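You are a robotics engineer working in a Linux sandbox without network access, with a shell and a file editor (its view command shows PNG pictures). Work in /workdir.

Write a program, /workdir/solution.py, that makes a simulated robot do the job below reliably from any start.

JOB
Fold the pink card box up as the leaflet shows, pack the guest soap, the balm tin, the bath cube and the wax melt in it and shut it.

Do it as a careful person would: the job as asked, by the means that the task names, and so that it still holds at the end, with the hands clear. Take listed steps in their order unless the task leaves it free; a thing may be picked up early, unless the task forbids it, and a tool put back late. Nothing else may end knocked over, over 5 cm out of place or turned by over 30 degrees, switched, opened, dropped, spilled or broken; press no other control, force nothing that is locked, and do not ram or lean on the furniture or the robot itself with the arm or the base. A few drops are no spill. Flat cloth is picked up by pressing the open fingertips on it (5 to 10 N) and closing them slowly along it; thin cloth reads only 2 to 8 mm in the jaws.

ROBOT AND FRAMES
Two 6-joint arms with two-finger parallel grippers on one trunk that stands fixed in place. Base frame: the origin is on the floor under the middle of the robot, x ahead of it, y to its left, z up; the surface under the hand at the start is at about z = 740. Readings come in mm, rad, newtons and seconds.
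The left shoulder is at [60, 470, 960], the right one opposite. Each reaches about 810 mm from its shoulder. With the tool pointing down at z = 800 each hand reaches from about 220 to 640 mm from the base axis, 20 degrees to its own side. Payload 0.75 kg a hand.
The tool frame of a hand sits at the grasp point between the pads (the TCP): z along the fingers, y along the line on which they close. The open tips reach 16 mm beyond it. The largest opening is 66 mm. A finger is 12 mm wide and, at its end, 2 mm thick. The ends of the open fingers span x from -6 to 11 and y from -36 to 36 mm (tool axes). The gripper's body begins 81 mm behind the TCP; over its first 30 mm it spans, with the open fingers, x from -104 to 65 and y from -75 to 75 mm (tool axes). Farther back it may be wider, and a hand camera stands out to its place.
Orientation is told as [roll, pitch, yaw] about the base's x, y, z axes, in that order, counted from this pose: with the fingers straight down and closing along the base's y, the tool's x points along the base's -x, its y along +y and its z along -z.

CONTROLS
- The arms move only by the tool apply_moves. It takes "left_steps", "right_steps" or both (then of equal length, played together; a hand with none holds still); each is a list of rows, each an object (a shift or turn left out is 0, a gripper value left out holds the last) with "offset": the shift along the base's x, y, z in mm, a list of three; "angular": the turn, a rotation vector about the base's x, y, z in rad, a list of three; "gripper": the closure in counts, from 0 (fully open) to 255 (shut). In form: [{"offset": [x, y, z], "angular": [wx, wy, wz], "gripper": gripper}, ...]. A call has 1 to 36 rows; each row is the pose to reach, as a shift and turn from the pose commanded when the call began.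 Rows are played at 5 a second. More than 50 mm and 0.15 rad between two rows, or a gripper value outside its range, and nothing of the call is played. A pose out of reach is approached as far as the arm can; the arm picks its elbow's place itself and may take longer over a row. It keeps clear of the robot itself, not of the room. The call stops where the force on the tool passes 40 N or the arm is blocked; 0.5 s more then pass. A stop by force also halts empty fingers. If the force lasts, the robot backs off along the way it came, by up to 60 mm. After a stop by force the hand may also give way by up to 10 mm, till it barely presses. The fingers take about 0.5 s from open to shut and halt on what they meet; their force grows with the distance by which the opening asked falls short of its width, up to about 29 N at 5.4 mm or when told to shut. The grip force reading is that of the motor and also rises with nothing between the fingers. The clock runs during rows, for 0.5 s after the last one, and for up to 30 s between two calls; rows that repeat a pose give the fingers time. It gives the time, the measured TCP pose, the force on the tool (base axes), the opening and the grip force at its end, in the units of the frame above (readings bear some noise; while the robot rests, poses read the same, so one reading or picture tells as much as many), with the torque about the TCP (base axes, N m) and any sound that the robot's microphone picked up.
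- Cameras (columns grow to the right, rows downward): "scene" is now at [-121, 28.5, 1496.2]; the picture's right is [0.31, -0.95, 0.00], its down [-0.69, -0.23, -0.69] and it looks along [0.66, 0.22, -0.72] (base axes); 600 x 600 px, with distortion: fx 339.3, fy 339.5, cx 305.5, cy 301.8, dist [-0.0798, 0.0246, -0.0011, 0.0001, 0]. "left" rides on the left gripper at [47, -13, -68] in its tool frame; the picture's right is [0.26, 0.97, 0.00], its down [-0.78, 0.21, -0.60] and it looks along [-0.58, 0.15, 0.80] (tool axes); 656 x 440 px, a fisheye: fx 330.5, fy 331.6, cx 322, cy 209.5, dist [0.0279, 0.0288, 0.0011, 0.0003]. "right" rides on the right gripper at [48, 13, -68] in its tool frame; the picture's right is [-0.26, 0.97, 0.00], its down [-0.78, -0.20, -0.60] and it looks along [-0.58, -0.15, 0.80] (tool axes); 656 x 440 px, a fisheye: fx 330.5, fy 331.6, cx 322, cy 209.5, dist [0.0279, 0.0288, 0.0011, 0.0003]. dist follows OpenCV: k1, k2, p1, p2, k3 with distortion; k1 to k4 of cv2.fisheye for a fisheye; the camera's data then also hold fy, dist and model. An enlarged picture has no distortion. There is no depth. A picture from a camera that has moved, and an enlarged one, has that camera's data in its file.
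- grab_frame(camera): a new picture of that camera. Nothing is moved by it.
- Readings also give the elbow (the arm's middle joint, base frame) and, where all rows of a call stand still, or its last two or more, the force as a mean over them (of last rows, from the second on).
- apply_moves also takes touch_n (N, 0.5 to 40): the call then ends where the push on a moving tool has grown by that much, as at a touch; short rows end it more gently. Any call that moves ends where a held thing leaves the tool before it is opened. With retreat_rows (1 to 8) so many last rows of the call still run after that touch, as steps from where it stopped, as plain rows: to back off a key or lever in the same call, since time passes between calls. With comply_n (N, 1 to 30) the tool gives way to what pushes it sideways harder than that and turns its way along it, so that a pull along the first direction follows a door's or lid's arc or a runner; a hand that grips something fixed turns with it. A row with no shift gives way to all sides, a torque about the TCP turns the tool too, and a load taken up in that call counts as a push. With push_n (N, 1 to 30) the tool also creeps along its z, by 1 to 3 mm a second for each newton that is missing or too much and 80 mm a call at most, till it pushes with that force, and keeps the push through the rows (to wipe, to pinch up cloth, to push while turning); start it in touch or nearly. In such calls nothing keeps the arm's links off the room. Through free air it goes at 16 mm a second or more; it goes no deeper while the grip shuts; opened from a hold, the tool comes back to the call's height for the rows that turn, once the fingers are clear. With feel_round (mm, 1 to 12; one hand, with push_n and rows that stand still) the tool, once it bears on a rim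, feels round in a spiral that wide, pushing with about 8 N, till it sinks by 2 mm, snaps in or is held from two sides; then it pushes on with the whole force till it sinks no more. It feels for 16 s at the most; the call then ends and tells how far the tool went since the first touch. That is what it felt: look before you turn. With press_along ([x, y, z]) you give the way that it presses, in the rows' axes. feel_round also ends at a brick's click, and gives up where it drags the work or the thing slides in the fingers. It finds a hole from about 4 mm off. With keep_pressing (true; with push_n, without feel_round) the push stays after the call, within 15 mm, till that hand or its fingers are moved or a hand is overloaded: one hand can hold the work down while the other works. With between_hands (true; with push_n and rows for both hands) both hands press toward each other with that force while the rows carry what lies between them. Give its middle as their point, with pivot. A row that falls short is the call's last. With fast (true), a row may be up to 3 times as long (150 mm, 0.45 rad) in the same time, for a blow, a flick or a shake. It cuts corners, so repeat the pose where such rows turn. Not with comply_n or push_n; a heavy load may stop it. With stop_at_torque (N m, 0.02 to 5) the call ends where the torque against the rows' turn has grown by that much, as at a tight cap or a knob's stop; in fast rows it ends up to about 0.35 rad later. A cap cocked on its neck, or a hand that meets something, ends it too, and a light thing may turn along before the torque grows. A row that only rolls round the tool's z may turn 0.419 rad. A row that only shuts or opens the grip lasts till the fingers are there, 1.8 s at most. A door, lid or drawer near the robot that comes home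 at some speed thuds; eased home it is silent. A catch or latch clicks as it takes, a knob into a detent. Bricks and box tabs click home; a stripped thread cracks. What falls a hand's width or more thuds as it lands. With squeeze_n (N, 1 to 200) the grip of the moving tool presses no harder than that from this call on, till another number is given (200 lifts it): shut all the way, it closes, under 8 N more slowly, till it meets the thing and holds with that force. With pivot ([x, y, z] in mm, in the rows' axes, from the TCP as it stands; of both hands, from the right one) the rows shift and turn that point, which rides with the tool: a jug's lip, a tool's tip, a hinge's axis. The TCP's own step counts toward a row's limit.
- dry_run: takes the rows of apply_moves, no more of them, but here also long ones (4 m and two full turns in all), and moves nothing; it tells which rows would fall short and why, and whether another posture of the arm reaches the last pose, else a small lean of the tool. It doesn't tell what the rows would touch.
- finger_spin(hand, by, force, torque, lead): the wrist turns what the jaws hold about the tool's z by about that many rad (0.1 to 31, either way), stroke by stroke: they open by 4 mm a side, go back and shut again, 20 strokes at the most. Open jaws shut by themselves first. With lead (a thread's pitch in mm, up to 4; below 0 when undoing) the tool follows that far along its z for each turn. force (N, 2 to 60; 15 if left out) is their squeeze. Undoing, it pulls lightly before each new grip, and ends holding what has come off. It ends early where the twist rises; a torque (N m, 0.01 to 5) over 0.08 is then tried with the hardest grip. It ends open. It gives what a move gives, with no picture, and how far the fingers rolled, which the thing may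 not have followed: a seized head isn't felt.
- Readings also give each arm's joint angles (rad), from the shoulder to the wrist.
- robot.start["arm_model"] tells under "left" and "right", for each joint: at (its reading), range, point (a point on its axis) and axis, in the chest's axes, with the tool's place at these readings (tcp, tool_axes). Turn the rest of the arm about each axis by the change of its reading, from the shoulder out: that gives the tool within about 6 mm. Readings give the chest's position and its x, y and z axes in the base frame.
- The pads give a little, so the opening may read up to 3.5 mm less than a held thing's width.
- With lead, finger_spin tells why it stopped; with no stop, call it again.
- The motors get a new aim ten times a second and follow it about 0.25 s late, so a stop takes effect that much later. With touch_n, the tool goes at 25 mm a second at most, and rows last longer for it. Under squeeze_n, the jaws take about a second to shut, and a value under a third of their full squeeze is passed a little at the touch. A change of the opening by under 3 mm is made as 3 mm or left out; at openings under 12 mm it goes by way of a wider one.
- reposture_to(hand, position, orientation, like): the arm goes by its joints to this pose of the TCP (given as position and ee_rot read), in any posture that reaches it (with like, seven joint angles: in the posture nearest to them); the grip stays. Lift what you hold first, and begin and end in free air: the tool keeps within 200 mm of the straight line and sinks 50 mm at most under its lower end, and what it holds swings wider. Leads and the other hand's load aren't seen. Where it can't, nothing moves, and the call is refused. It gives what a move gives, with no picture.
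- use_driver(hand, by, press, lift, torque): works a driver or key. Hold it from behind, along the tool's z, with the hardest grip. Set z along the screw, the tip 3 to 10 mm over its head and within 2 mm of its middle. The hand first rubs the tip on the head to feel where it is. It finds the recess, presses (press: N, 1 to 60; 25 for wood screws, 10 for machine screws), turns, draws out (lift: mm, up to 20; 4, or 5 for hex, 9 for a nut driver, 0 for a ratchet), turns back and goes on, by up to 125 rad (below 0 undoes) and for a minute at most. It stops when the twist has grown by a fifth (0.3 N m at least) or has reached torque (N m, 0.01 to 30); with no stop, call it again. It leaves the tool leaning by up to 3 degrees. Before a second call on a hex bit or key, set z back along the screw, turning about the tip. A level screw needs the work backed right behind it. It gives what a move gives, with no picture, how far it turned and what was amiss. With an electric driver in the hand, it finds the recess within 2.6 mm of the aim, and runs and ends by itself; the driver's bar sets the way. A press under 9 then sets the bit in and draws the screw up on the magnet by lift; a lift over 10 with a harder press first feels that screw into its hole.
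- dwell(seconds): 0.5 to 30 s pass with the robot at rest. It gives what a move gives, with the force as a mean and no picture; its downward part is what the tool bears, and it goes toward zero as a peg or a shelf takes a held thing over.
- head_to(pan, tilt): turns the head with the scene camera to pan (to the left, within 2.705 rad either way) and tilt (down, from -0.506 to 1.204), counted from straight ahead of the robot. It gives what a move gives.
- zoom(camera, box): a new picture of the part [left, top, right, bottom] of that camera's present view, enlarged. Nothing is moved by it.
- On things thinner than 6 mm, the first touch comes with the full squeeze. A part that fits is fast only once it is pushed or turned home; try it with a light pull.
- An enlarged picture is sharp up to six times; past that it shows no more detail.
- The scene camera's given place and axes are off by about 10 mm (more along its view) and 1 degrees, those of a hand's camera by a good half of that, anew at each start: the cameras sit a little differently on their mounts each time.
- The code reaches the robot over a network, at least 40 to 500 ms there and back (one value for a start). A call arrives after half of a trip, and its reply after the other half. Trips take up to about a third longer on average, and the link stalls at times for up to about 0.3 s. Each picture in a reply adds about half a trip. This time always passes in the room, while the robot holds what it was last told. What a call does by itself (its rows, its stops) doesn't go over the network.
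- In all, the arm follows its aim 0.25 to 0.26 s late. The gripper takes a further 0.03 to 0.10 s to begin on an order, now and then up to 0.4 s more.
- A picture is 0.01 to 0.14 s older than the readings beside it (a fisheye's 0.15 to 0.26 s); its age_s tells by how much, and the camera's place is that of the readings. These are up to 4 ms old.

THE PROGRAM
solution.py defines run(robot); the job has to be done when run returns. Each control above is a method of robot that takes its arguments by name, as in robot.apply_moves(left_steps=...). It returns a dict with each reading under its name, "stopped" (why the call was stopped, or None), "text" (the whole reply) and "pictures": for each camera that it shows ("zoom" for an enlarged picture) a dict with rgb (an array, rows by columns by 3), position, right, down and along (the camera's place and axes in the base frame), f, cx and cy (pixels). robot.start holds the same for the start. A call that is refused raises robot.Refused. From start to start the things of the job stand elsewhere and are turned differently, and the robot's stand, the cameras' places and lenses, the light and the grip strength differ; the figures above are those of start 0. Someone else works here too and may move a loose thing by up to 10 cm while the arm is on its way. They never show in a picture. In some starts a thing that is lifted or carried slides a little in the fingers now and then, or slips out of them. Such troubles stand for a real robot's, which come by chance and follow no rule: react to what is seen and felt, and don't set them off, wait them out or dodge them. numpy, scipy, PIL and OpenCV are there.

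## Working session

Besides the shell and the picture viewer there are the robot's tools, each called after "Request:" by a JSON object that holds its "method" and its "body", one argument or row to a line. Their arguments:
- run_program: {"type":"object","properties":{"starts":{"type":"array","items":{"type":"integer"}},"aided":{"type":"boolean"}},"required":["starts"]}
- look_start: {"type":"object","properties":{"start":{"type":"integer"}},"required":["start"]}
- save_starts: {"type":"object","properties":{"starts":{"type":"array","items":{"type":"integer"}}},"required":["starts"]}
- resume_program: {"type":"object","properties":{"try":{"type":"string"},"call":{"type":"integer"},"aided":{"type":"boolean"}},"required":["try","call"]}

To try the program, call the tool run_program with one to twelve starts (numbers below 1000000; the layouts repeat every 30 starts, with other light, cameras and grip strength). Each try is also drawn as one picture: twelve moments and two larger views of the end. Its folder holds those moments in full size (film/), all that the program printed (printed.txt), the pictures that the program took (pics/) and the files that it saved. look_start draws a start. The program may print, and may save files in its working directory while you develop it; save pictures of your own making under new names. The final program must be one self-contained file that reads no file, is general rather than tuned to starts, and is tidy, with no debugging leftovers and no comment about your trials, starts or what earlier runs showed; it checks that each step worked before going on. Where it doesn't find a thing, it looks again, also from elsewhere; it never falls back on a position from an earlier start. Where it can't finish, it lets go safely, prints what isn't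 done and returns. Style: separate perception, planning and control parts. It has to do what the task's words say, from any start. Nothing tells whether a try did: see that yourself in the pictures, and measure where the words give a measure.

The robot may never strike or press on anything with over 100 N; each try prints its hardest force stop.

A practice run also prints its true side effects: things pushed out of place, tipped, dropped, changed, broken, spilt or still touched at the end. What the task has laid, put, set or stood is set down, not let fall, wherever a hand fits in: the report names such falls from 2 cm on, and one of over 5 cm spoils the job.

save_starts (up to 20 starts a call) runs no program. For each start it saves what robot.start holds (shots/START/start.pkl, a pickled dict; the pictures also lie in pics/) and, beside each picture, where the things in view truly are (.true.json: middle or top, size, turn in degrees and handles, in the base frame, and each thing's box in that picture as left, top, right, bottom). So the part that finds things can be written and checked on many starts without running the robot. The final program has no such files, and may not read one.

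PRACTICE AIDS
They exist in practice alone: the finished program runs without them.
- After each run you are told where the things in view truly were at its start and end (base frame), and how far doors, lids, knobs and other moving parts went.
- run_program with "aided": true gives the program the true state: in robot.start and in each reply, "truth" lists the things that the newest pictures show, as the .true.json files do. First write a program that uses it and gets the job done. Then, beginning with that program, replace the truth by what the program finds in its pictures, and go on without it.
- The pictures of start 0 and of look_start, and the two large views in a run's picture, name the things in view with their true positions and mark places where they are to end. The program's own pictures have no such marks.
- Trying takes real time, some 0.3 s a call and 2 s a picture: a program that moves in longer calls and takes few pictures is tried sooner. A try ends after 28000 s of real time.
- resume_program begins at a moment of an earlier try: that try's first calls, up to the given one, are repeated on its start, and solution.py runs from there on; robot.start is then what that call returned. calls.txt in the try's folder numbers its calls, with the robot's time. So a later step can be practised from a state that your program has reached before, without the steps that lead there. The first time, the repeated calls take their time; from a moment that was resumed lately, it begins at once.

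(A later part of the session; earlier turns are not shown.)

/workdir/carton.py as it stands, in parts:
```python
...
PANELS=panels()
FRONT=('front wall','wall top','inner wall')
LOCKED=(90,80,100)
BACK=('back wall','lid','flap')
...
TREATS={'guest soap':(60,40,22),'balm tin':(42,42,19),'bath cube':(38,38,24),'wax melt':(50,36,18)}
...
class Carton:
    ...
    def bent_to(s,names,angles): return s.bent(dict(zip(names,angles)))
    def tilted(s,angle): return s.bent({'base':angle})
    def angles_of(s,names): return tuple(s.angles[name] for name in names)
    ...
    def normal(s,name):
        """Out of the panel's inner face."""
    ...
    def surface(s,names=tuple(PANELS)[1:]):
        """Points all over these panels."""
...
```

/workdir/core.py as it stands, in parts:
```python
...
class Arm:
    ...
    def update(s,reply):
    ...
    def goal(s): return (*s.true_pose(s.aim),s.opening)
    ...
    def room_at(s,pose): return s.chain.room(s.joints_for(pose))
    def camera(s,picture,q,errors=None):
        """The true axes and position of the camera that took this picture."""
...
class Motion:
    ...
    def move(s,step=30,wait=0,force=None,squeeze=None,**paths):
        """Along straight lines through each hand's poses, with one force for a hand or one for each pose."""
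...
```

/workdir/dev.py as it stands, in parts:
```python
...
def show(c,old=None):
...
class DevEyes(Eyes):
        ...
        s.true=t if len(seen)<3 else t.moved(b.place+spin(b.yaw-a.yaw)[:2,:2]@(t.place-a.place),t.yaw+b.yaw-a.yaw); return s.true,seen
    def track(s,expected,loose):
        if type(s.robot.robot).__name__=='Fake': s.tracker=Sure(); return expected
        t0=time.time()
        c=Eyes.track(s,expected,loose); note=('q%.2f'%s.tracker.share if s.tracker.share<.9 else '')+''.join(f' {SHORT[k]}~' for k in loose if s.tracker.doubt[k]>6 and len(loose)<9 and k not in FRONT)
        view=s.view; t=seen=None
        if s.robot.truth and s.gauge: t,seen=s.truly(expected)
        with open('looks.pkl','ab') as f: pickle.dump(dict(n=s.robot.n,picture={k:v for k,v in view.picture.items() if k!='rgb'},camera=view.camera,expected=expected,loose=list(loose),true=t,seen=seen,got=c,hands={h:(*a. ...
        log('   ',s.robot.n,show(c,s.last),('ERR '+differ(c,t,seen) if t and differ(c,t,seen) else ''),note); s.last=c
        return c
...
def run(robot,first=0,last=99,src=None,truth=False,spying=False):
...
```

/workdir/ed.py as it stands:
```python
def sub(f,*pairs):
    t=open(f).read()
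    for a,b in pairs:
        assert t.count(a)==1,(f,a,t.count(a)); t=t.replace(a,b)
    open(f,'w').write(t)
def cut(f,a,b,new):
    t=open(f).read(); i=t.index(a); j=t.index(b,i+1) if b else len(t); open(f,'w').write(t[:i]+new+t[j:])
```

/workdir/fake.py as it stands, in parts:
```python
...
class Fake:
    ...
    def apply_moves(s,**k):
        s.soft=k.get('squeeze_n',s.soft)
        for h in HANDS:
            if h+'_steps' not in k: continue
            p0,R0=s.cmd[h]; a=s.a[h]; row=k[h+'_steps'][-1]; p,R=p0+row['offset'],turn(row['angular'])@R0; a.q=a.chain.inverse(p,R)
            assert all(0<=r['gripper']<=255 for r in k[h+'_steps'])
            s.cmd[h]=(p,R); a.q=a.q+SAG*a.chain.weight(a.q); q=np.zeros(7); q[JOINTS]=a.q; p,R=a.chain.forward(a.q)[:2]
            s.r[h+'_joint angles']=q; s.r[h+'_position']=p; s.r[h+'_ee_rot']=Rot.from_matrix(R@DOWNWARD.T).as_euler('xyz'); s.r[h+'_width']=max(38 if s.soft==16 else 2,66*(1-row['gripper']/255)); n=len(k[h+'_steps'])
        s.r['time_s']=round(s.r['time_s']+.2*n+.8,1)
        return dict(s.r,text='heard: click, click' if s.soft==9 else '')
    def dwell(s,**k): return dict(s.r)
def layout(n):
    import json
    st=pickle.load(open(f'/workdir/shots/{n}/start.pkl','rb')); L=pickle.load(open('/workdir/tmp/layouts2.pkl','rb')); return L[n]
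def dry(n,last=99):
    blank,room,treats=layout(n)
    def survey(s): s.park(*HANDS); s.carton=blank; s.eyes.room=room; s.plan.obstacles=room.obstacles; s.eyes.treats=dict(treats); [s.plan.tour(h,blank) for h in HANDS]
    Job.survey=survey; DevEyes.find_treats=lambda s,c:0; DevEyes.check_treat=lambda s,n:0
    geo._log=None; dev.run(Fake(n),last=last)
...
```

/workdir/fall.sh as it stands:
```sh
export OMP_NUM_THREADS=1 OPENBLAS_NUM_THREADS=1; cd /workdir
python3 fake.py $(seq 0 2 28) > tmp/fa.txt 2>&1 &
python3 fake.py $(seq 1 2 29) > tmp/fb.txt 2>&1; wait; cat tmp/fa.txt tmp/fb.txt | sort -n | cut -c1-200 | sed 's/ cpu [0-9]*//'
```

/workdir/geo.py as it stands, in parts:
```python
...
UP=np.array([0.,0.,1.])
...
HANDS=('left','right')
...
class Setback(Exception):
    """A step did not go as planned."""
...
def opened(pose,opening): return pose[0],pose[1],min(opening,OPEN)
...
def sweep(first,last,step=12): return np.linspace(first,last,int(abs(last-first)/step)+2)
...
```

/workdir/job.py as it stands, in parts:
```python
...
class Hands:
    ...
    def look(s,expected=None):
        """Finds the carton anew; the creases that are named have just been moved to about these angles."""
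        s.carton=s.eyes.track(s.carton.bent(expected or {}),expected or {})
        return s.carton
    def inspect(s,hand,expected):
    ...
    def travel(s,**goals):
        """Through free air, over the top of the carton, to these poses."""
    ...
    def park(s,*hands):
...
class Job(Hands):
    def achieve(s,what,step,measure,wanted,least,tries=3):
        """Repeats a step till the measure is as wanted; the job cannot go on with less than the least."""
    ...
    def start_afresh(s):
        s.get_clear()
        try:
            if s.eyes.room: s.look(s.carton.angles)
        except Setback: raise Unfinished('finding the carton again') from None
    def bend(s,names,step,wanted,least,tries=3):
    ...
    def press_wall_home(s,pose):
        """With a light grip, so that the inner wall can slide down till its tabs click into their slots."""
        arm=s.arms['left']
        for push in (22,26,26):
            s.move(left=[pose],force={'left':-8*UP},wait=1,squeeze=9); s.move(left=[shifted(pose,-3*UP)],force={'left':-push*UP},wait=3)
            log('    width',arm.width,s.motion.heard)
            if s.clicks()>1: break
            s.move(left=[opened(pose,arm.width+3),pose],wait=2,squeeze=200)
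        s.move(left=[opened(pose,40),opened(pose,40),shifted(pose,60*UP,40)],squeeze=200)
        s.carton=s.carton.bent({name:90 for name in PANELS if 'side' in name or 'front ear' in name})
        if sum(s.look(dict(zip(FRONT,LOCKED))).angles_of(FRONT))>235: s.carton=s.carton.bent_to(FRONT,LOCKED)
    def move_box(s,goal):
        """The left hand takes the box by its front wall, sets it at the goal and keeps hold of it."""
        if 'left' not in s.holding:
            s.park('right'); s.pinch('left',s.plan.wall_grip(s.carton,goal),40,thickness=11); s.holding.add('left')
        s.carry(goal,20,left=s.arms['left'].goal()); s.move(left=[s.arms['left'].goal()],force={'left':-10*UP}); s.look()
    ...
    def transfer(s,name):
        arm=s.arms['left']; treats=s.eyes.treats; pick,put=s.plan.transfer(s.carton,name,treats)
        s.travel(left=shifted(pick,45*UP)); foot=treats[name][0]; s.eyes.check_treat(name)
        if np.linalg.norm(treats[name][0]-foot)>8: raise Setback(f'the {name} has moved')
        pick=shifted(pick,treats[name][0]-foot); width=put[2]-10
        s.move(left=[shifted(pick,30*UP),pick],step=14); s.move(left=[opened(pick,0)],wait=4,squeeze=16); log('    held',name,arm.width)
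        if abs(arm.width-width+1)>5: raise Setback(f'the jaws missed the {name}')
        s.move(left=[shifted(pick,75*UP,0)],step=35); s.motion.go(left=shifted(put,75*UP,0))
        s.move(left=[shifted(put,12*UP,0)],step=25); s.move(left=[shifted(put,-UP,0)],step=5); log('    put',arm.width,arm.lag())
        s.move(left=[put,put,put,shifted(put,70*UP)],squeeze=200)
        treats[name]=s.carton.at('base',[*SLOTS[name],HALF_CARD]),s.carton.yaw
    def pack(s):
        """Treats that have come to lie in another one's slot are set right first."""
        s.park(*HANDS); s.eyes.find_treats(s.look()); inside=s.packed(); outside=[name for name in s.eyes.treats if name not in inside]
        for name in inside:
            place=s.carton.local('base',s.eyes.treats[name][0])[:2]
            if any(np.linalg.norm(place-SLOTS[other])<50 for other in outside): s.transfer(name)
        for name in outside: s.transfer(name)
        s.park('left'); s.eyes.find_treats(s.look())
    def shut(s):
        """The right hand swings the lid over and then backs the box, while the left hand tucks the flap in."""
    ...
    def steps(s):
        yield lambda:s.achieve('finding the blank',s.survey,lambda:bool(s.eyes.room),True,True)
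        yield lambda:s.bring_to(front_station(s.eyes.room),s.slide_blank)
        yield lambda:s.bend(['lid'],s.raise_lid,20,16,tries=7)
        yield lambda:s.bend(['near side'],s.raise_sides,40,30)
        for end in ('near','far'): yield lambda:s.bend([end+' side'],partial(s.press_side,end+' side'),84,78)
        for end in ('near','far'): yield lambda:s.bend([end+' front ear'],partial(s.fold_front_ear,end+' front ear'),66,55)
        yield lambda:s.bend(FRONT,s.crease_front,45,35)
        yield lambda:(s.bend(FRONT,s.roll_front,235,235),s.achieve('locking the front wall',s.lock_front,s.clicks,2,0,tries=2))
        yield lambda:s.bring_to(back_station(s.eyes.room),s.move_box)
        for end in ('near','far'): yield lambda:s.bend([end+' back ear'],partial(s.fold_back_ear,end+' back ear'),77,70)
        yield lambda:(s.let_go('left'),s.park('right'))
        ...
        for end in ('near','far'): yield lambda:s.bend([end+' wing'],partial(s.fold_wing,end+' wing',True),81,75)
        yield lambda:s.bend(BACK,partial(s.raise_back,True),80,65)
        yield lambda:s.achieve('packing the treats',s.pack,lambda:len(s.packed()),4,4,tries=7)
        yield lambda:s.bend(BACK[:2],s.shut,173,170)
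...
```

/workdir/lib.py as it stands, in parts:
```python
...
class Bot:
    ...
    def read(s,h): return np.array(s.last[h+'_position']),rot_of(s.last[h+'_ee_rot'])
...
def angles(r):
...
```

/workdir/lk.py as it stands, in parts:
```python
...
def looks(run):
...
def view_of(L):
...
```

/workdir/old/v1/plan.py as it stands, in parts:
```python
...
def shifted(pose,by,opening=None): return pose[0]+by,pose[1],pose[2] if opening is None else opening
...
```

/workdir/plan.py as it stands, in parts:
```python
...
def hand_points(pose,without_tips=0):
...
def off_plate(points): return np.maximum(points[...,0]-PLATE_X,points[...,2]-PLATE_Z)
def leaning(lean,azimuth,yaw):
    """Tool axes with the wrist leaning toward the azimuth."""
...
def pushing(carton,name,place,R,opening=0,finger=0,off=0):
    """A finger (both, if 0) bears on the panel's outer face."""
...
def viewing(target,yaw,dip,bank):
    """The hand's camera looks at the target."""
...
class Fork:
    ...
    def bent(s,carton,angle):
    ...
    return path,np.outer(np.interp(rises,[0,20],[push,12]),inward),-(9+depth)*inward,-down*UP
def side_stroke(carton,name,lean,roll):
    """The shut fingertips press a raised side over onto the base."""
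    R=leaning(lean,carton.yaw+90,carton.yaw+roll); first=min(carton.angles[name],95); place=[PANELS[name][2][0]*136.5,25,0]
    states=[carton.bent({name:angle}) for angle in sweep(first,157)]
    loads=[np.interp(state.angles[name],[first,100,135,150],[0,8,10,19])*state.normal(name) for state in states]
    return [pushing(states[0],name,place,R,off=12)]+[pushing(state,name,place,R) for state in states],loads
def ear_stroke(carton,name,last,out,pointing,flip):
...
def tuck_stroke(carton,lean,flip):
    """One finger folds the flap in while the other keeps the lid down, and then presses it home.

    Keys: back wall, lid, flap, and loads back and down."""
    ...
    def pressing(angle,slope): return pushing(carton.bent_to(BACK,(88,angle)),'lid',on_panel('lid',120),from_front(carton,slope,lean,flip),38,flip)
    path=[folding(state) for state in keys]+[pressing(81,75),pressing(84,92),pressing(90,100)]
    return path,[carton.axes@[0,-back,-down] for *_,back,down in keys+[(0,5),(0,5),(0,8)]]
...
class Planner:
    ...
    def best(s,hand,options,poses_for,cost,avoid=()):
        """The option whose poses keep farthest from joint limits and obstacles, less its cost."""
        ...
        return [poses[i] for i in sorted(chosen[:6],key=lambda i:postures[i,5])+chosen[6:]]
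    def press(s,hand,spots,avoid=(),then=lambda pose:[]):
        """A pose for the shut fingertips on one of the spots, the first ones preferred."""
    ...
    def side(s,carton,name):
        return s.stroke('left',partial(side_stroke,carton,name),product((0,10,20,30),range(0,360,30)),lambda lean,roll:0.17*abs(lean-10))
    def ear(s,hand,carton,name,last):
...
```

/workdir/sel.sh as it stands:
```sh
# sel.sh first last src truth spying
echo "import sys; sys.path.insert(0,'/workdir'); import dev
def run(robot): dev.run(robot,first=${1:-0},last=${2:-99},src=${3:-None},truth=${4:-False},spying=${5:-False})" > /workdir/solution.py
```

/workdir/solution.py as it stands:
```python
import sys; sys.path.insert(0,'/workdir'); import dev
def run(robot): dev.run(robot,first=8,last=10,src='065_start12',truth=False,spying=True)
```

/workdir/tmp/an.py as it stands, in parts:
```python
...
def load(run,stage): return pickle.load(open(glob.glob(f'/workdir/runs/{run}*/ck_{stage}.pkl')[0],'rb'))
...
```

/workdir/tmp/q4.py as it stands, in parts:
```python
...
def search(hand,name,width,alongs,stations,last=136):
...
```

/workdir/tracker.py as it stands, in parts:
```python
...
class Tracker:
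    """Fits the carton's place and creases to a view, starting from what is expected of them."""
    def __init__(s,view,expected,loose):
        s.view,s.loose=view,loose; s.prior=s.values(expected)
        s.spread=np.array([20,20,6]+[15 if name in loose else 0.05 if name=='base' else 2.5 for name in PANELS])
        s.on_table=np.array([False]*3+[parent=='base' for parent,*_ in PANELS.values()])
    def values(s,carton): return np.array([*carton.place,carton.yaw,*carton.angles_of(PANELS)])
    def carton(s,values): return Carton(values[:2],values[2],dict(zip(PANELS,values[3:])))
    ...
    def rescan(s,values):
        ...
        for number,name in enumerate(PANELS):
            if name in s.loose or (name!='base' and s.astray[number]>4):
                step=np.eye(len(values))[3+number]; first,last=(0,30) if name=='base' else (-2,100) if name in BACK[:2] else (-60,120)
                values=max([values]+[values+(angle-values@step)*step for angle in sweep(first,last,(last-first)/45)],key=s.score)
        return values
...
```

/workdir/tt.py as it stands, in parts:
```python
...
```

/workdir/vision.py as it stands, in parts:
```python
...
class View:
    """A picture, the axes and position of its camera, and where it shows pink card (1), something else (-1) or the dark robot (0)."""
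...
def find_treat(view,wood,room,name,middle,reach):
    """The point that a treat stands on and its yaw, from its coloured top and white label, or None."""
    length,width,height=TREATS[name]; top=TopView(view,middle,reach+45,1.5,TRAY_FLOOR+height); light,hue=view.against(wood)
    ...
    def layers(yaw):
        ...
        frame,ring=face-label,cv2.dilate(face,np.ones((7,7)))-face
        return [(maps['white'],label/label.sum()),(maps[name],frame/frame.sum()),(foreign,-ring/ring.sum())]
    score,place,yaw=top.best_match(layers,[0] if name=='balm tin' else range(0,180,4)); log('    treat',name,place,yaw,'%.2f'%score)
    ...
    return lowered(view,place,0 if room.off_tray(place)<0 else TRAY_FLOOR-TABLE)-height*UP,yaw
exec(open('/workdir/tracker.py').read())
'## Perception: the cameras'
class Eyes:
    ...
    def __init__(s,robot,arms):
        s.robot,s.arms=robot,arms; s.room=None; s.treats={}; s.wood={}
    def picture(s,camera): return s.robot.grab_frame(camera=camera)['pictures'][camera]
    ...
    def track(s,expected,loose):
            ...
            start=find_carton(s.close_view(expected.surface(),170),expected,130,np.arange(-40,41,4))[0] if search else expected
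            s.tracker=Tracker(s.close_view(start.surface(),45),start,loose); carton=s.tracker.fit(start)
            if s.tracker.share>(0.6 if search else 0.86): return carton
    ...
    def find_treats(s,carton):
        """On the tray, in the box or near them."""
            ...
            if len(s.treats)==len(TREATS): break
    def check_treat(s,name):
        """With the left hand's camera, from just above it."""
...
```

```bash
cd /workdir; sed -n '88,100p' runs/065_start12/calls.txt | tr '\n' ';'; cat > tmp/m1.py <<'E'
import sys; sys.path.insert(0,'/workdir')
from dev import *
import geo; geo._log=open('/dev/null','w')
j=pickle.load(open('/workdir/runs/065_start12/ck_5.pkl','rb')); j4=pickle.load(open('/workdir/runs/065_start12/ck_4.pkl','rb'))
c=j4.carton; print(show(c)); arm=j.arms['left']; other=hand_points(j.arms['right'].goal()); tree=cKDTree(other)
print('right',j.arms['right'].goal()[0],j.arms['right'].goal()[1][:,2])
for lean in (0,10,20,30):
  for roll in range(0,360,30):
    path,_=side_stroke(c,'near side',lean,roll)
    room=min(arm.room_at(p) for p in path); pl=min(off_plate(hand_points(p,20)).min() for p in path); ot=min(tree.query(hand_points(p,20))[0].min() for p in path)
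    if room>-.05: print(lean,roll,'room %.0f plate %.0f other %.0f'%(150*room,pl,ot), path[0][0].round())
E
python3 tmp/m1.py
```

```text
88 223.8 s apply_moves;89 227.4 s apply_moves;90 228.8 s apply_moves;91 228.9 s zoom;92 237.0 s apply_moves;93 237.8 s apply_moves;94 238.9 s apply_moves;95 240.5 s apply_moves;96 248.3 s apply_moves;97 249.1 s apply_moves;98 250.7 s apply_moves;99 254.3 s apply_moves;100 254.4 s zoom;(364,-59,29.3) L=18 fs=52 ns=53
right [ 396.70812225 -111.55953149  759.56180633] [-0.17058217  0.29566022 -0.93993976]
0 90 room -1 plate 3 other 30 [ 222. -107.  769.]
0 120 room -7 plate -3 other 4 [ 215. -112.  763.]
10 0 room 29 plate -24 other 26 [ 216. -110.  763.]
10 30 room 27 plate -22 other 11 [ 211. -111.  758.]
10 60 room 18 plate -18 other 18 [ 211. -111.  759.]
10 90 room 7 plate -4 other 34 [ 219. -106.  767.]
10 120 room 30 plate -7 other 15 [ 214. -109.  764.]
10 150 room 29 plate -0 other 17 [ 212. -111.  762.]
10 180 room 30 plate -14 other 31 [ 217. -109.  767.]
10 210 room 28 plate -17 other 10 [ 214. -112.  763.]
10 240 room 27 plate -14 other 13 [ 215. -112.  763.]
10 270 room 30 plate -6 other 16 [ 221. -109.  768.]
10 300 room 27 plate -29 other 13 [ 215. -112.  762.]
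10 330 room 26 plate -34 other 14 [ 211. -114.  758.]
20 0 room 46 plate -32 other 31 [ 212. -109.  760.]
20 30 room 45 plate -38 other 29 [ 209. -110.  757.]
20 60 room 2 plate -35 other 36 [ 207. -110.  756.]
20 90 room 13 plate -29 other 38 [ 215. -105.  763.]
20 120 room 48 plate -28 other 29 [ 213. -106.  763.]
20 150 room 46 plate -19 other 32 [ 209. -109.  760.]
20 180 room 47 plate -29 other 36 [ 214. -108.  764.]
20 210 room 46 plate -32 other 28 [ 213. -110.  763.]
20 240 room 45 plate -29 other 32 [ 211. -111.  761.]
20 270 room 47 plate -16 other 37 [ 218. -108.  766.]
20 300 room 46 plate -34 other 28 [ 214. -110.  762.]
20 330 room 43 plate -42 other 33 [ 208. -112.  756.]
30 0 room 31 plate -44 other 47 [ 207. -109.  755.]
30 30 room 30 plate -53 other 47 [ 207. -108.  755.]
30 90 room 30 plate -60 other 49 [ 209. -106.  758.]
30 120 room 30 plate -56 other 44 [ 210. -105.  760.]
30 150 room 30 plate -43 other 47 [ 205. -109.  756.]
30 180 room 31 plate -39 other 50 [ 210. -107.  761.]
30 210 room 31 plate -47 other 47 [ 210. -108.  760.]
30 240 room 32 plate -47 other 51 [ 207. -111.  757.]
30 270 room 32 plate -27 other 53 [ 213. -107.  762.]
30 300 room 31 plate -42 other 46 [ 212. -108.  760.]
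30 330 room 31 plate -51 other 54 [ 203. -112.  752.]
```

```bash
cd /workdir; python3 - <<'E'
from ed import *
sub('plan.py',("def side_stroke(carton,name,lean,roll):","def side_stroke(carton,name,lean,swing,roll):"),
("""    R=leaning(lean,carton.yaw+90,carton.yaw+roll); first=min(carton.angles[name],95); place=[PANELS[name][2][0]*136.5,25,0]
    states=[carton.bent({name:angle}) for angle in sweep(first,157)]
    loads=[np.interp(state.angles[name],[first,100,135,150],[0,8,10,19])*state.normal(name) for state in states]
    return [pushing(states[0],name,place,R,off=12)]+[pushing(state,name,place,R) for state in states],loads""",
"""    R=leaning(lean,carton.yaw+swing,carton.yaw+roll); angles=sweep(min(carton.angles[name],95),159)
    def pose(angle,off=0): return pushing(carton.bent({name:angle}),name,[PANELS[name][2][0]*np.interp(angle,[50,100],[144,136.5]),25,0],R,off=off)
    loads=[np.interp(angle,[angles[0],100,135,150],[0,8,10,21])*carton.bent({name:angle}).normal(name) for angle in angles]
    return [pose(angles[0],10)]+[pose(angle) for angle in angles],loads"""),
("product((0,10,20,30),range(0,360,30)),lambda lean,roll:0.17*abs(lean-10))","product((10,20),(90,60,30),range(0,360,30)),lambda lean,swing,roll:0.17*lean-0.05*swing)"))
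E
cat > tmp/m1.py <<'E'
import sys; sys.path.insert(0,'/workdir')
from dev import *
import geo; geo._log=open('/dev/null','w')
j=pickle.load(open('/workdir/runs/065_start12/ck_5.pkl','rb')); j4=pickle.load(open('/workdir/runs/065_start12/ck_4.pkl','rb'))
c=j4.carton; print(show(c)); arm=j.arms['left']; other=hand_points(j.arms['right'].goal()); tree=cKDTree(other)
for lean,sw in product((10,20),(90,60,30)):
  for roll in range(0,360,30):
    path,_=side_stroke(c,'near side',lean,sw,roll)
    room=min(arm.room_at(p) for p in path); pl=min(off_plate(hand_points(p,20)).min() for p in path); ot=min(tree.query(hand_points(p,20))[0].min() for p in path)
    if room>0 and pl>2: print(lean,sw,roll,'room %.0f plate %.0f other %.0f'%(150*room,pl,ot), path[0][0].round(), path[1][0].round())
E
python3 tmp/m1.py
```

```text
(364,-59,29.3) L=18 fs=52 ns=53
10 90 90 room 6 plate 5 other 33 [ 225. -102.  781.] [232. -99. 787.]
10 90 150 room 34 plate 8 other 16 [ 220. -106.  778.] [ 227. -103.  784.]
10 60 120 room 34 plate 5 other 8 [ 220. -106.  776.] [ 227. -102.  782.]
10 60 150 room 33 plate 12 other 14 [ 218. -108.  775.] [ 225. -104.  781.]
10 60 240 room 31 plate 5 other 9 [ 220. -110.  776.] [ 227. -106.  782.]
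10 60 270 room 33 plate 6 other 11 [ 227. -106.  780.] [ 234. -103.  786.]
10 30 60 room 24 plate 3 other 6 [ 215. -110.  769.] [ 222. -106.  775.]
10 30 120 room 25 plate 8 other 6 [ 218. -108.  774.] [ 225. -104.  780.]
10 30 150 room 24 plate 16 other 10 [ 217. -110.  773.] [ 224. -106.  779.]
10 30 180 room 25 plate 5 other 14 [ 222. -108.  777.] [ 229. -104.  783.]
10 30 210 room 23 plate 2 other 2 [ 218. -112.  773.] [ 225. -108.  779.]
10 30 240 room 22 plate 8 other 2 [ 219. -111.  773.] [ 226. -108.  779.]
10 30 270 room 25 plate 12 other 4 [ 227. -107.  779.] [ 234. -103.  785.]
20 60 150 room 48 plate 3 other 26 [ 212. -109.  769.] [ 219. -105.  775.]
20 30 270 room 36 plate 9 other 4 [ 220. -110.  771.] [ 227. -106.  777.]
```

```bash
cd /workdir; python3 - <<'E'
from ed import *
sub('tracker.py',
('''    """Fits the carton's place and creases to a view, starting from what is expected of them."""
    def __init__(s,view,expected,loose):
        s.view,s.loose=view,loose; s.prior=s.values(expected)
        s.spread=np.array([20,20,6]+[15 if name in loose else 0.05 if name=='base' else 2.5 for name in PANELS])''',
'''    """Fits the carton's place and creases to a view, starting from what is expected of them.

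    Loose creases have been moved and come with the range that they may be in; fixed ones cannot move."""
    def __init__(s,view,expected,loose,fixed):
        s.view,s.loose,s.fixed=view,loose,fixed; s.prior=s.values(expected)
        s.spread=np.array([20,20,6]+[15 if name in loose else 0.05 if name in fixed else 2.5 for name in PANELS])'''),
('''            if name in s.loose or (name!='base' and s.astray[number]>4):
                step=np.eye(len(values))[3+number]; first,last=(0,30) if name=='base' else (-2,100) if name in BACK[:2] else (-60,120)
                values=max([values]+[values+(angle-values@step)*step for angle in sweep(first,last,(last-first)/45)],key=s.score)''',
'''            if name in s.loose or (name not in s.fixed and s.astray[number]>4):
                step=np.eye(len(values))[3+number]; long_lever=name in ('base',*BACK[:2])
                first,last=np.maximum(s.loose.get(name,values@step+(-40,40)),-2 if long_lever else -60)
                values=max([values]+[values+(angle-values@step)*step for angle in sweep(first,last,2 if long_lever else 4)],key=s.score)'''))
sub('vision.py',("s.treats={}; s.wood={}","s.treats={}; s.wood={}; s.fixed={'base'}"),("start,loose); carton","start,loose,s.fixed); carton"),
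("return [(maps['white'],label/label.sum())","return [(np.maximum(maps['white'],0.6*maps[name]),label/label.sum())"),
('''    """The point that a treat stands on and its yaw, from its coloured top and white label, or None."""''','''    """The point that a treat stands on and its yaw, from its colour and its white label, or None."""'''))
cut('vision.py',"    def check_treat(s,name):",None,'''    def spot_treats(s,names,middle,reach):
        """With the left hand's camera; tells whether they were all found."""
        arm=s.arms['left']; picture=s.picture('left'); view=View(picture,arm.camera(picture,arm.q))
        found={name:find_treat(view,s.wood['left'],s.room,name,middle,reach) for name in names}
        s.treats.update({name:place for name,place in found.items() if place})
        return all(found.values())
''')
sub('job.py',
("""        s.carton=s.eyes.track(s.carton.bent(expected or {}),expected or {})
""","""        expected=expected or {}; spans={name:sorted((angle,s.carton.angles[name])) for name,angle in expected.items()}
        s.carton=s.eyes.track(s.carton.bent(expected),{name:(low-15,high+20) for name,(low,high) in spans.items()})
"""),
("if s.eyes.room: s.look(s.carton.angles)","if s.eyes.room: s.carton=s.eyes.track(s.carton.tilted(0),{name:(-60,100) for name in PANELS if name not in s.eyes.fixed})"),
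("""        s.travel(left=shifted(pick,45*UP)); foot=treats[name][0]; s.eyes.check_treat(name)
        if np.linalg.norm(treats[name][0]-foot)>8: raise Setback(f'the {name} has moved')
        pick=shifted(pick,treats[name][0]-foot); width=put[2]-10
""","""        s.travel(left=shifted(pick,45*UP)); foot=treats[name][0]
        if not s.eyes.spot_treats([name],foot,40) or np.linalg.norm(treats[name][0]-foot)>8: raise Setback(f'the {name} has moved')
        pick=shifted(pick,treats[name][0]-foot)
"""),
("""        if abs(arm.width-width+1)>5: raise Setback(f'the jaws missed the {name}')
""","""        if arm.width<14: raise Setback(f'the jaws missed the {name}')
        put=opened(put,arm.width+11)
"""),
("""    def pack(s):
        \"\"\"Treats that have come to lie in another one's slot are set right first.\"\"\"
        s.park(*HANDS); s.eyes.find_treats(s.look()); inside""","""    def find_treats(s):
        \"\"\"With the scene camera, and with the left hand's for those that are hidden from it.\"\"\"
        s.park(*HANDS); s.eyes.find_treats(s.look())
        for share in (0,1,0.5):
            missing=[name for name in TREATS if name not in s.eyes.treats]; place=s.carton.centre+share*(s.eyes.room.tray-s.carton.centre)
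            if missing: s.travel(left=s.plan.overlook(place,s.carton)); s.eyes.spot_treats(missing,place,150)
    def pack(s):
        \"\"\"Treats that have come to lie in another one's slot are set right first.\"\"\"
        s.find_treats(); inside"""),
("        s.park('left'); s.eyes.find_treats(s.look())\n","        s.find_treats()\n"),
("yield lambda:s.bend(BACK,partial(s.raise_back,True),80,65)","yield lambda:s.bend(BACK,partial(s.raise_back,True),72,62)"),
("partial(s.press_side,end+' side'),84,78)","partial(s.press_side,end+' side'),82,78)"),
("yield lambda:(s.bend(FRONT,s.roll_front,235,235),s.achieve('locking the front wall',s.lock_front,s.clicks,2,0,tries=2))","yield s.close_front"),
("""    def move_box(s,goal):""","""    def close_front(s):
        s.bend(FRONT,s.roll_front,235,235); s.achieve('locking the front wall',s.lock_front,s.clicks,2,1)
        s.carton=s.carton.bent(FRONT_DONE); s.eyes.fixed|=set(FRONT_DONE)
    def move_box(s,goal):"""),
("""        s.carton=s.carton.bent({name:90 for name in PANELS if 'side' in name or 'front ear' in name})
        if sum(s.look(dict(zip(FRONT,LOCKED))).angles_of(FRONT))>235: s.carton=s.carton.bent_to(FRONT,LOCKED)""",
"""        if sum(s.look(FRONT_DONE).angles_of(FRONT))>235: s.carton=s.carton.bent(FRONT_DONE)"""),
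("for push in (22,26,26):","for push in (22,26):"))
sub('carton.py',("LOCKED=(90,80,100)","FRONT_DONE={'front wall':90,'wall top':80,'inner wall':100,'near side':90,'far side':90,'near front ear':90,'far front ear':90}"))
sub('plan.py',("pressing(84,92),pressing(90,100)]","pressing(84,90),pressing(92,92)]"),
('''    """One finger folds the flap in while the other keeps the lid down, and then presses it home.
''','''    """One finger folds the flap in and then meets the front wall, while the other presses the lid down flush.
'''),
("""    def press(s,hand,spots""","""    def overlook(s,place,carton):
        \"\"\"A pose from which the left hand's camera sees the table round this place.\"\"\"
        def pose(yaw,dip): return viewing(place+40*UP,yaw,dip,0)
        return pose(*s.best('left',product(range(-90,91,30),(10,25)),lambda *option:[pose(*option)]*2,lambda yaw,dip:-0.1*dip,[carton.surface()]))
    def press(s,hand,spots"""))
sub('fake.py',("DevEyes.check_treat=lambda s,n:0","DevEyes.spot_treats=lambda *a:1"))
sub('dev.py',("    def track(s,expected,loose):\n","    def track(s,expected,loose):\n        if not hasattr(s,'fixed'): s.fixed={'base'}\n"),("loose=list(loose)","loose=dict(loose),fixed=set(s.fixed)"))
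E
grep -n "LOCKED" *.py tmp/t2.py | grep -v "^exp\|^ex1"; grep -n "Tracker(" tt.py tmp/t2.py; bash fall.sh
```

```text
tt.py:11:        v=view_of(L); t0=time.time(); T=Tracker(v,L['expected'],L['loose']); c=T.fit(L['expected']); q=T.share; items.append((L,[(c,(0,255,0))]))
tmp/t2.py:12:    T=Tracker(v,e,loose); c=T.fit(e); q=T.share; s=err(c,L['true'],L['seen']); x=''
tmp/t2.py:14:        e2=find_carton(v,e,130,np.arange(-40,41,4))[0]; T=Tracker(v,e2,loose); c=T.fit(e2); q2=T.share; s=f'-> q{q2:.2f} '+err(c,L['true'],L['seen'])
0 T 243.2 9:inner wall did not roll in | 9l:-1 | 9:UNFINISHED folding the front wall and wall top and inner wall
1 T 236.0 9:inner wall did not roll in | 9l:2 | 9:UNFINISHED folding the front wall and wall top and inner wall
2 T 221.4 9:inner wall did not roll in | 9l:4 | 9:UNFINISHED folding the front wall and wall top and inner wall
3 T 241.6 9:inner wall did not roll in | 9l:2 | 9:UNFINISHED folding the front wall and wall top and inner wall
4 T 242.0 9:inner wall did not roll in | 9l:2 | 9:UNFINISHED folding the front wall and wall top and inner wall
5 T 227.8 9:inner wall did not roll in | 9l:-2 | 9:UNFINISHED folding the front wall and wall top and inner wall
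6 T 250.4 9:inner wall did not roll in | 9l:-0 | 9:UNFINISHED folding the front wall and wall top and inner wall
7 T 242.2 9:inner wall did not roll in | 9l:2 | 9:UNFINISHED folding the front wall and wall top and inner wall
8 T 3.6 1:left no room | 1:UNFINISHED moving the carton into reach
9 T 241.8 9:inner wall did not roll in | 9l:-1 | 9:UNFINISHED folding the front wall and wall top and inner wall
10 T 239.8 9:inner wall did not roll in | 9l:-1 | 9:UNFINISHED folding the front wall and wall top and inner wall
11 T 221.0 9:inner wall did not roll in | 9l:2 | 9:UNFINISHED folding the front wall and wall top and inner wall
12 T 220.4 6l:5 | 9:inner wall did not roll in | 9l:1 | 9:UNFINISHED folding the front wall and wall top and inner wall
13 T 228.0 9:inner wall did not roll in | 9l:-2 | 9:UNFINISHED folding the front wall and wall top and inner wall
14 T 218.0 9:inner wall did not roll in | 9l:-1 | 9:UNFINISHED folding the front wall and wall top and inner wall
15 T 241.6 9:inner wall did not roll in | 9l:1 | 9:UNFINISHED folding the front wall and wall top and inner wall
16 T 245.0 9:inner wall did not roll in | 9l:2 | 9:UNFINISHED folding the front wall and wall top and inner wall
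17 T 237.0 9:inner wall did not roll in | 9l:2 | 9:UNFINISHED folding the front wall and wall top and inner wall
18 T 221.8 9:inner wall did not roll in | 9l:4 | 9:UNFINISHED folding the front wall and wall top and inner wall
19 T 244.4 9:inner wall did not roll in | 9l:-1 | 9:UNFINISHED folding the front wall and wall top and inner wall
20 T 220.2 9:inner wall did not roll in | 9l:3 | 9:UNFINISHED folding the front wall and wall top and inner wall
21 T 243.2 9:inner wall did not roll in | 9l:-1 | 9:UNFINISHED folding the front wall and wall top and inner wall
22 T 241.4 9:inner wall did not roll in | 9l:-1 | 9:UNFINISHED folding the front wall and wall top and inner wall
23 T 243.8 9:inner wall did not roll in | 9l:2 | 9:UNFINISHED folding the front wall and wall top and inner wall
24 T 241.2 9:inner wall did not roll in | 9l:-1 | 9:UNFINISHED folding the front wall and wall top and inner wall
25 T 243.0 9:inner wall did not roll in | 9l:2 | 9:UNFINISHED folding the front wall and wall top and inner wall
26 T 244.2 9:inner wall did not roll in | 9l:-1 | 9:UNFINISHED folding the front wall and wall top and inner wall
27 T 239.8 9:inner wall did not roll in | 9l:-1 | 9:UNFINISHED folding the front wall and wall top and inner wall
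28 T 229.4 9:inner wall did not roll in | 9l:-2 | 9:UNFINISHED folding the front wall and wall top and inner wall
29 T 233.6 9:inner wall did not roll in | 9l:0 | 9:UNFINISHED folding the front wall and wall top and inner wall
```

```bash
cd /workdir; python3 - <<'E'
from ed import *
cut('carton.py',"FRONT_DONE=","\nBACK=","LOCKED={'front wall':90,'wall top':80,'inner wall':100}\nCORNERS=('near side','far side','near front ear','far front ear')")
sub('job.py',("""        if sum(s.look(FRONT_DONE).angles_of(FRONT))>235: s.carton=s.carton.bent(FRONT_DONE)""","""        s.carton=s.carton.bent(dict.fromkeys(CORNERS,90))
        if sum(s.look(LOCKED).angles_of(FRONT))>235: s.carton=s.carton.bent(LOCKED)"""),
("s.carton=s.carton.bent(FRONT_DONE); s.eyes.fixed|=set(FRONT_DONE)","s.carton=s.carton.bent_to(CORNERS,[90]*4); s.eyes.fixed|={*FRONT,*CORNERS}"),
("s.carton=s.carton.bent(dict.fromkeys(CORNERS,90))","s.carton=s.carton.bent_to(CORNERS,[90]*4)"))
sub('fake.py',("max(38 if s.soft==16 else 2,","max(38 if s.soft==16 else 9 if Fake.wall and h=='left' else 2,"),("    fake=1\n","    fake=1; wall=0\n"),
("    Job.survey=survey;","    Fake.wall=0\n    def roll(s): Fake.wall=1; ROLL(s)\n    Job.roll_front=roll; Job.survey=survey;"),("def layout(n):","ROLL=Job.roll_front\ndef layout(n):"))
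sub('tt.py',("L['loose'])","L['loose'],L['fixed'])"))
E
bash fall.sh
```

```text
0 T 542.2 
1 T 539.2 19l:7
2 T 519.0 19l:4
3 T 540.6 
4 T 537.8 
5 T 528.6 
6 T 551.0 
7 T 536.2 
8 T 3.6 1:left no room | 1:UNFINISHED moving the carton into reach
9 T 545.0 
10 T 539.0 
11 T 517.4 
12 T 519.4 6l:5 | 19l:4
13 T 529.0 
14 T 516.4 
15 T 539.8 19l:5
16 T 542.8 
17 T 539.0 
18 T 521.0 
19 T 545.2 
20 T 522.2 
21 T 543.8 
22 T 540.8 
23 T 540.2 
24 T 543.4 
25 T 537.2 
26 T 544.2 
27 T 540.4 
28 T 527.8 
29 T 530.0 
```

```bash
cd /workdir; cat > tmp/p1.py <<'E'
import sys; sys.path.insert(0,'/workdir')
from lk import *
import cProfile,pstats
Ls=looks('065_start2')[::3]; Vs=[view_of(L) for L in Ls]
def go():
    for L,v in zip(Ls,Vs):
        e=L['expected']; loose={k:(e.angles[k]-60,e.angles[k]+20) for k in L['loose']}
        T=Tracker(v,e,loose,{'base'}); T.fit(e)
t=time.process_time(); cProfile.run('go()','/tmp/prof'); print(len(Ls),(time.process_time()-t)/len(Ls), Vs[0].rgb.shape)
pstats.Stats('/tmp/prof').sort_stats('tottime').print_stats(10)
t=time.process_time(); View(Vs[0].picture); print(time.process_time()-t)
E
python3 tmp/p1.py | cut -c1-150 | grep -v "^$"; python3 -c "
import cv2,numpy; print(cv2.getNumThreads()); numpy.show_config()" | head -5; python3 - <<'E'
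import re
t=[(float(l.split()[1]),l.split()[3]) for l in open('/workdir/runs/065_start2/calls.txt')]
after=[b[0]-a[0] for a,b in zip(t,t[1:]) if a[1]=='zoom']; print(len(after),sum(after)); print([round(x) for x in after])
E
```

```text
14 0.9872333509285715 (600, 600, 3)
Sat Dec 26 20:06:52 2026    /tmp/prof
         2861728 function calls (2798114 primitive calls) in 13.820 seconds
   Ordered by: internal time
   List reduced from 157 to 10 due to restriction <10>
   ncalls  tottime  percall  cumtime  percall filename:lineno(function)
     2226    1.800    0.001    6.312    0.003 <string>:24(__init__)
     2226    1.495    0.001    1.778    0.001 <string>:16(panel_at)
     4876    1.194    0.000    1.194    0.000 {built-in method scipy.ndimage._nd_image.geometric_transform}
     2120    1.151    0.001   11.556    0.005 <string>:46(score)
    36040    0.870    0.000    1.895    0.000 /workdir/vision.py:18(project)
    67868    0.703    0.000    0.703    0.000 {Rodrigues}
261848/198234    0.702    0.000    1.802    0.000 /workdir/carton.py:54(frame)
     2120    0.384    0.000    0.384    0.000 {sumElems}
    22266    0.353    0.000    0.353    0.000 {method 'reduce' of 'numpy.ufunc' objects}
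0.022268280000000473
2
{
  "Compilers": {
    "c": {
      "name": "gcc",
53 244.89999999999995
[9, 11, 10, 8, 5, 2, 2, 5, 3, 5, 3, 2, 8, 3, 10, 4, 4, 4, 5, 2, 4, 4, 5, 5, 3, 6, 9, 7, 2, 4, 4, 2, 6, 6, 4, 9, 3, 1, 7, 10, 1, 10, 1, 6, 7, 2, 2, 2, 2, 3, 2, 2, 2]
numpy/__config__.py:155: UserWarning: Install `pyyaml` for better output
  warnings.warn("Install `pyyaml` for better output", stacklevel=1)
```

```bash
cd /workdir; cat > build.py <<'E'
# builds the self-contained program:  build.py [out]
import ast,re,sys,io,tokenize
W=116
HEAD='''"""Folds the pink card box as its leaflet shows, packs the four treats in it and shuts it.

The parts are: geometry and the things of the job; perception (pictures, calibration, tracking of the creases);
planning (strokes, postures and routes); control (soft arms, moves on the carton); and the job's steps.
"""
'''
def source():
    text=''
    for name in ('geo','carton','vision','plan','core','job'):
        t=open(f'/workdir/{name}.py').read().replace("exec(open('/workdir/tracker.py').read())",open('/workdir/tracker.py').read())
        text+=re.sub(r'^from (geo|carton|vision|plan|core) import .*\n','',t,flags=re.M)+'\n'
    return text
def is_debug(n):
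    if isinstance(n,ast.Expr) and isinstance(n.value,ast.Call) and getattr(n.value.func,'id','') in('log','spy'): return True
    if isinstance(n,ast.FunctionDef) and n.name in('log','spy'): return True
    if isinstance(n,ast.Assign) and getattr(n.targets[0],'id','')=='_log': return True
    return isinstance(n,ast.If) and not n.orelse and all(map(is_debug,n.body))
class Tidy(ast.NodeTransformer):
    def generic_visit(s,n):
        for f in('body','orelse'):
            if isinstance(getattr(n,f,None),list): setattr(n,f,[x for x in getattr(n,f) if not is_debug(x)])
        if isinstance(n,ast.ExceptHandler) and n.name and not any(isinstance(x,ast.Name) and x.id==n.name for b in n.body for x in ast.walk(b)): n.name=None
        return super().generic_visit(n)
    def visit_Name(s,n): n.id='self' if n.id=='s' else n.id; return n
    def visit_arg(s,n): n.arg='self' if n.arg=='s' else n.arg; return n
    def visit_Expr(s,n):
        if isinstance(n.value,ast.Constant) and str(n.value.value).startswith('#'):
            COMMENTS.append(n.value.value); return ast.Expr(ast.Name(f'COMMENT_{len(COMMENTS)-1}'))
        return s.generic_visit(n)
COMMENTS=[]
def scan(t):
    """depth at each char, and whether it is inside a string"""
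    depth=[];ins=[];d=0;q=None
    for i,c in enumerate(t):
        if q: ins.append(1); depth.append(d); q=None if c==q and t[i-1]!='\\' else q; continue
        if c in'\'"': q=c; ins.append(1); depth.append(d); continue
        if c in')]}': d-=1
        depth.append(d); ins.append(0)
        if c in'([{': d+=1
    return depth,ins
def pairs(t):
    _,ins=scan(t); st=[];out=[]
    for i,c in enumerate(t):
        if ins[i]: continue
        if c in'([{': st.append(i)
        elif c in')]}' and st: out.append((st.pop(),i))
    return [p for p in out if not any(a<p[0] and p[1]<b for a,b in out)]
def pieces(t):
    depth,ins=scan(t)
    for pat,after in((r' for ',0),(r', ',1),(r' if | else ',0),(r' or ',0),(r' and ',0),(r' \| ',0),(r' & ',0),(r' [+-] ',0),(r' [*/@] ',0)):
        cuts=[m.start()+after for m in re.finditer(pat,t) if depth[m.start()]==0 and not ins[m.start()]]
        if pat==', ': cuts=[c for c in cuts if not re.search(r'(lambda|^for) [\w, *]*$',t[:c])]
        if cuts: return [t[a:b].strip() for a,b in zip([0]+cuts,cuts+[len(t)])]
    return None
def fill(t,ind):
    if len(t)+ind<=W: return [' '*ind+t]
    ps=pieces(t)
    if not ps: return wrap(t,ind)
    out=[];cur=''
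    for p in ps:
        if cur and len(cur)+1+len(p)+ind<=W: cur+=' '+p; continue
        if cur: out.append(' '*ind+cur); cur=''
        if len(p)+ind<=W: cur=p
        else: out+=wrap(p,ind) if p.endswith(',') and pieces(p)==None else fill(p,ind)
    return out+([' '*ind+cur] if cur else [])
def wrap(t,ind,top=False):
    if len(t)+ind<=W: return [' '*ind+t]
    ps=[p for p in pairs(t) if p[1]-p[0]>1]; good=[p for p in ps if p[0]+1+ind<=W and len(t)-p[1]+ind<=W]
    a,b=max(good or ps,key=lambda p:p[1]-p[0])
    if top and (len(t)-b>12 or b-a<0.45*len(t)):
        depth,ins=scan(t); m=re.match(r'(return |if |while |yield )(.*?)(:?)$',t)
        eq=[x.end() for x in re.finditer(r' [-+|]?= ',t) if depth[x.start()]==0 and not ins[x.start()]]
        head,body,tail=m.groups() if m else (t[:eq[-1]],t[eq[-1]:],'') if eq else (None,)*3
        if head and pairs(body)!=[(0,len(body)-1)] and (pieces(body) or len(body)+ind+4<=W): return [' '*ind+head+'(']+fill(body,ind+4)+[' '*ind+')'+tail]
    return wrap(t[:a+1],ind)+fill(t[a+1:b],ind+4)+wrap(t[b:],ind)
def bare(t):
    m=re.match(r'(return |[\w., *\[\]]+ = )(\(.*\))$',t)
    if m and pairs(m[2])==[(0,len(m[2])-1)] and re.match(r'[a-z]',t) and not m[2].startswith('(*') and not m[2].endswith(',)') and isinstance(ast.parse(m[2]).body[0].value,ast.Tuple): return m[1]+m[2][1:-1]
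    return t
tree=Tidy().visit(ast.parse(source())); plain=ast.unparse(ast.fix_missing_locations(tree)); out=[]; doc=False; last_top=''
for line in plain.split('\n'):
    t=line.strip(); ind=len(line)-len(line.lstrip())
    if doc or t.startswith('"""'):
        doc^=t.count('"""')==1
        if not doc and not t.startswith('"""'): out+=[line[:-3],' '*ind+'"""']
        else: out.append(line)
        continue
    if not t: continue
    m=re.fullmatch(r'COMMENT_(\d+)',t); kind='def' if re.match('(def|class) ',t) else 'other'
    if m: c=COMMENTS[int(m[1])]; kind='section' if c.startswith('##') else 'comment'
    if ind==0:
        gap=2 if 'section'==kind or 'def' in(kind,last_top) and last_top!='section' else 1 if last_top=='section' and kind!='def' or kind=='comment' else 2 if kind=='def' else 0
        if t.startswith('import cv2'): gap=1
        out+=['']*gap; last_top=kind
    elif kind=='def' and not out[-1].endswith(':') or ind and out[-1].startswith('    ') and inner and ind<=inner: out.append('')
    inner=ind if kind=='def' and ind>0 and (ind>4 or not in_class) else (inner if 'inner' in dir() and inner and ind>inner else 0)
    if ind==0: in_class=t.startswith('class ')
    if kind=='section': out+=['# '+'-'*(W-2),'# '+c[3:],'# '+'-'*(W-2)]
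    elif m: out.append(' '*ind+c)
    else: out+=wrap(bare(t) if len(line)<=W+2 and len(bare(t))+ind<=W else t,ind,True)
text=HEAD+'\n'.join(out)+'\n'
want=ast.dump(ast.parse(re.sub(r'^ *COMMENT_\d+\n','',plain,flags=re.M))); got=ast.parse(text); got.body=got.body[1:]
norm=lambda d:re.sub(r'\\n +(?=[\'"])','',d)
assert norm(want)==norm(ast.dump(got)),'differs'
open(sys.argv[1] if len(sys.argv)>1 else '/workdir/final.py','w').write(text)
print(len(out),'lines;',[ (i+6,len(l)) for i,l in enumerate(out) if len(l)>120])
E
python3 build.py; sed -n '1,40p;385,440p' final.py
```

```text
2357 lines; [(143, 121), (307, 134), (462, 134), (487, 129), (511, 123), (651, 121), (752, 123), (786, 123), (1141, 124), (1510, 123), (1569, 122), (2072, 121)]
"""Folds the pink card box as its leaflet shows, packs the four treats in it and shuts it.

The parts are: geometry and the things of the job; perception (pictures, calibration, tracking of the creases);
planning (strokes, postures and routes); control (soft arms, moves on the carton); and the job's steps.
"""
from functools import partial
from itertools import product

import cv2
import numpy as np
from scipy.ndimage import gaussian_filter1d, map_coordinates
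from scipy.optimize import least_squares
from scipy.spatial import cKDTree


# ------------------------------------------------------------------------------------------------------------------
# Geometry: mm, N and, except for joints and rotation vectors, degrees
# ------------------------------------------------------------------------------------------------------------------

# A pose of a hand is (position, axes, opening).
UP = np.array([0.0, 0.0, 1.0])
DOWNWARD = np.diag([-1.0, 1.0, -1.0])
HANDS = ('left', 'right')
OTHER = {'left': 'right', 'right': 'left'}
OPEN = 66.0
TIP = 16.0
TABLE = 740.0


class Setback(Exception):
    """A step did not go as planned."""


def sin(degrees):
    return np.sin(np.radians(degrees))


def cos(degrees):
    return np.cos(np.radians(degrees))

    """A template that counts for a shape and against the ring round it."""
    template = 2 * shape - cv2.dilate(shape, np.ones((2 * width + 1,) * 2))
    return template / np.abs(template).sum()


def along_lines(corners, gap):
    """Points on a polyline in a panel, each with the line's direction."""
    corners = np.pad(np.array(corners, float), ((0, 0), (0, 1)))
    points, ways = [], []
    for a, b in zip(corners, corners[1:]):
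        count = int(np.linalg.norm(b - a) / gap)
        points += [a + (b - a) * (i + 0.5) / count for i in range(count)]
        ways += [unit(b - a)] * count
    return np.reshape(points, (-1, 3)), np.reshape(ways, (-1, 3))


# ------------------------------------------------------------------------------------------------------------------
# Perception: the flat blank as a target for calibration
# ------------------------------------------------------------------------------------------------------------------

HALF_RIM = [
    [
        (0, 188.3), (35, 188.3), (37, 191.2), (69, 191.2), (71, 188.3), (92, 188.3), (94, 132.5), (97.5, 132.5),
        (97.5, 82)
    ],
    [
        (99.5, 80), (99.5, 138), (136.5, 138), (146, 118.5), (146, 78.2), (147.7, 78.2), (147.7, -78.2),
        (146, -78.2), (146, -116), (136, -136), (99.5, -136), (99.5, -80)
    ],
    [(96.5, -82), (96.5, -132.6), (92, -132.6)],
    [
        (93, -139), (102, -141.5), (112, -149), (123, -163), (135.5, -186), (135.5, -262), (92, -278), (92, -285.7),
        (87, -285.7), (76.5, -327.6), (0, -327.6)
    ],
    [(35, 73), (72, 73), (72, 77.3), (35, 77.3), (35, 73)]
]

# How large the errors of an arm tend to be.
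ERROR_SPREAD = np.array([1, 1, 1, 2.5, 2.5, 5, 0.7, 0.7, 0.7, 4, 4, 4, 0.4, 0.4, 0.4, 3, 3, 3])


def blank_rim(blank):
    """Points on the rim of the flat blank's upper face, and the ways outward and along at each."""
    points, ways = (np.vstack(part) for part in zip(*[along_lines(line, 4.3) for line in HALF_RIM]))
    points, outward, ways = (np.vstack([half, half * [-1, 1, 1]]) for half in (points, np.cross(UP, ways), ways))
    return blank.at('base', points + HALF_CARD * UP), outward @ blank.axes.T, ways @ blank.axes.T


def find_carton(view, carton, reach, turns):
    """The carton, shifted and turned to where it best matches the pink of the view, and how well it does (up to 1)."""
    level = TABLE + 2 * HALF_CARD
    top = TopView(view, carton.place, reach + 350, 4, level)
    table = np.percentile(top.of(np.clip(view.pink, -0.1, 0.1) + 1 - view.clear)[87:-87, 87:-87], 10)
    image = top.of(
        blurred(np.clip((view.pink - np.clip(table, -0.08, -0.03) - 0.065) / 0.04, -1, 1) * view.clear, 0.7)
    )
```

```bash
cd /workdir; bash sel.sh 0 99 None False False
```

```text
(no output)
```

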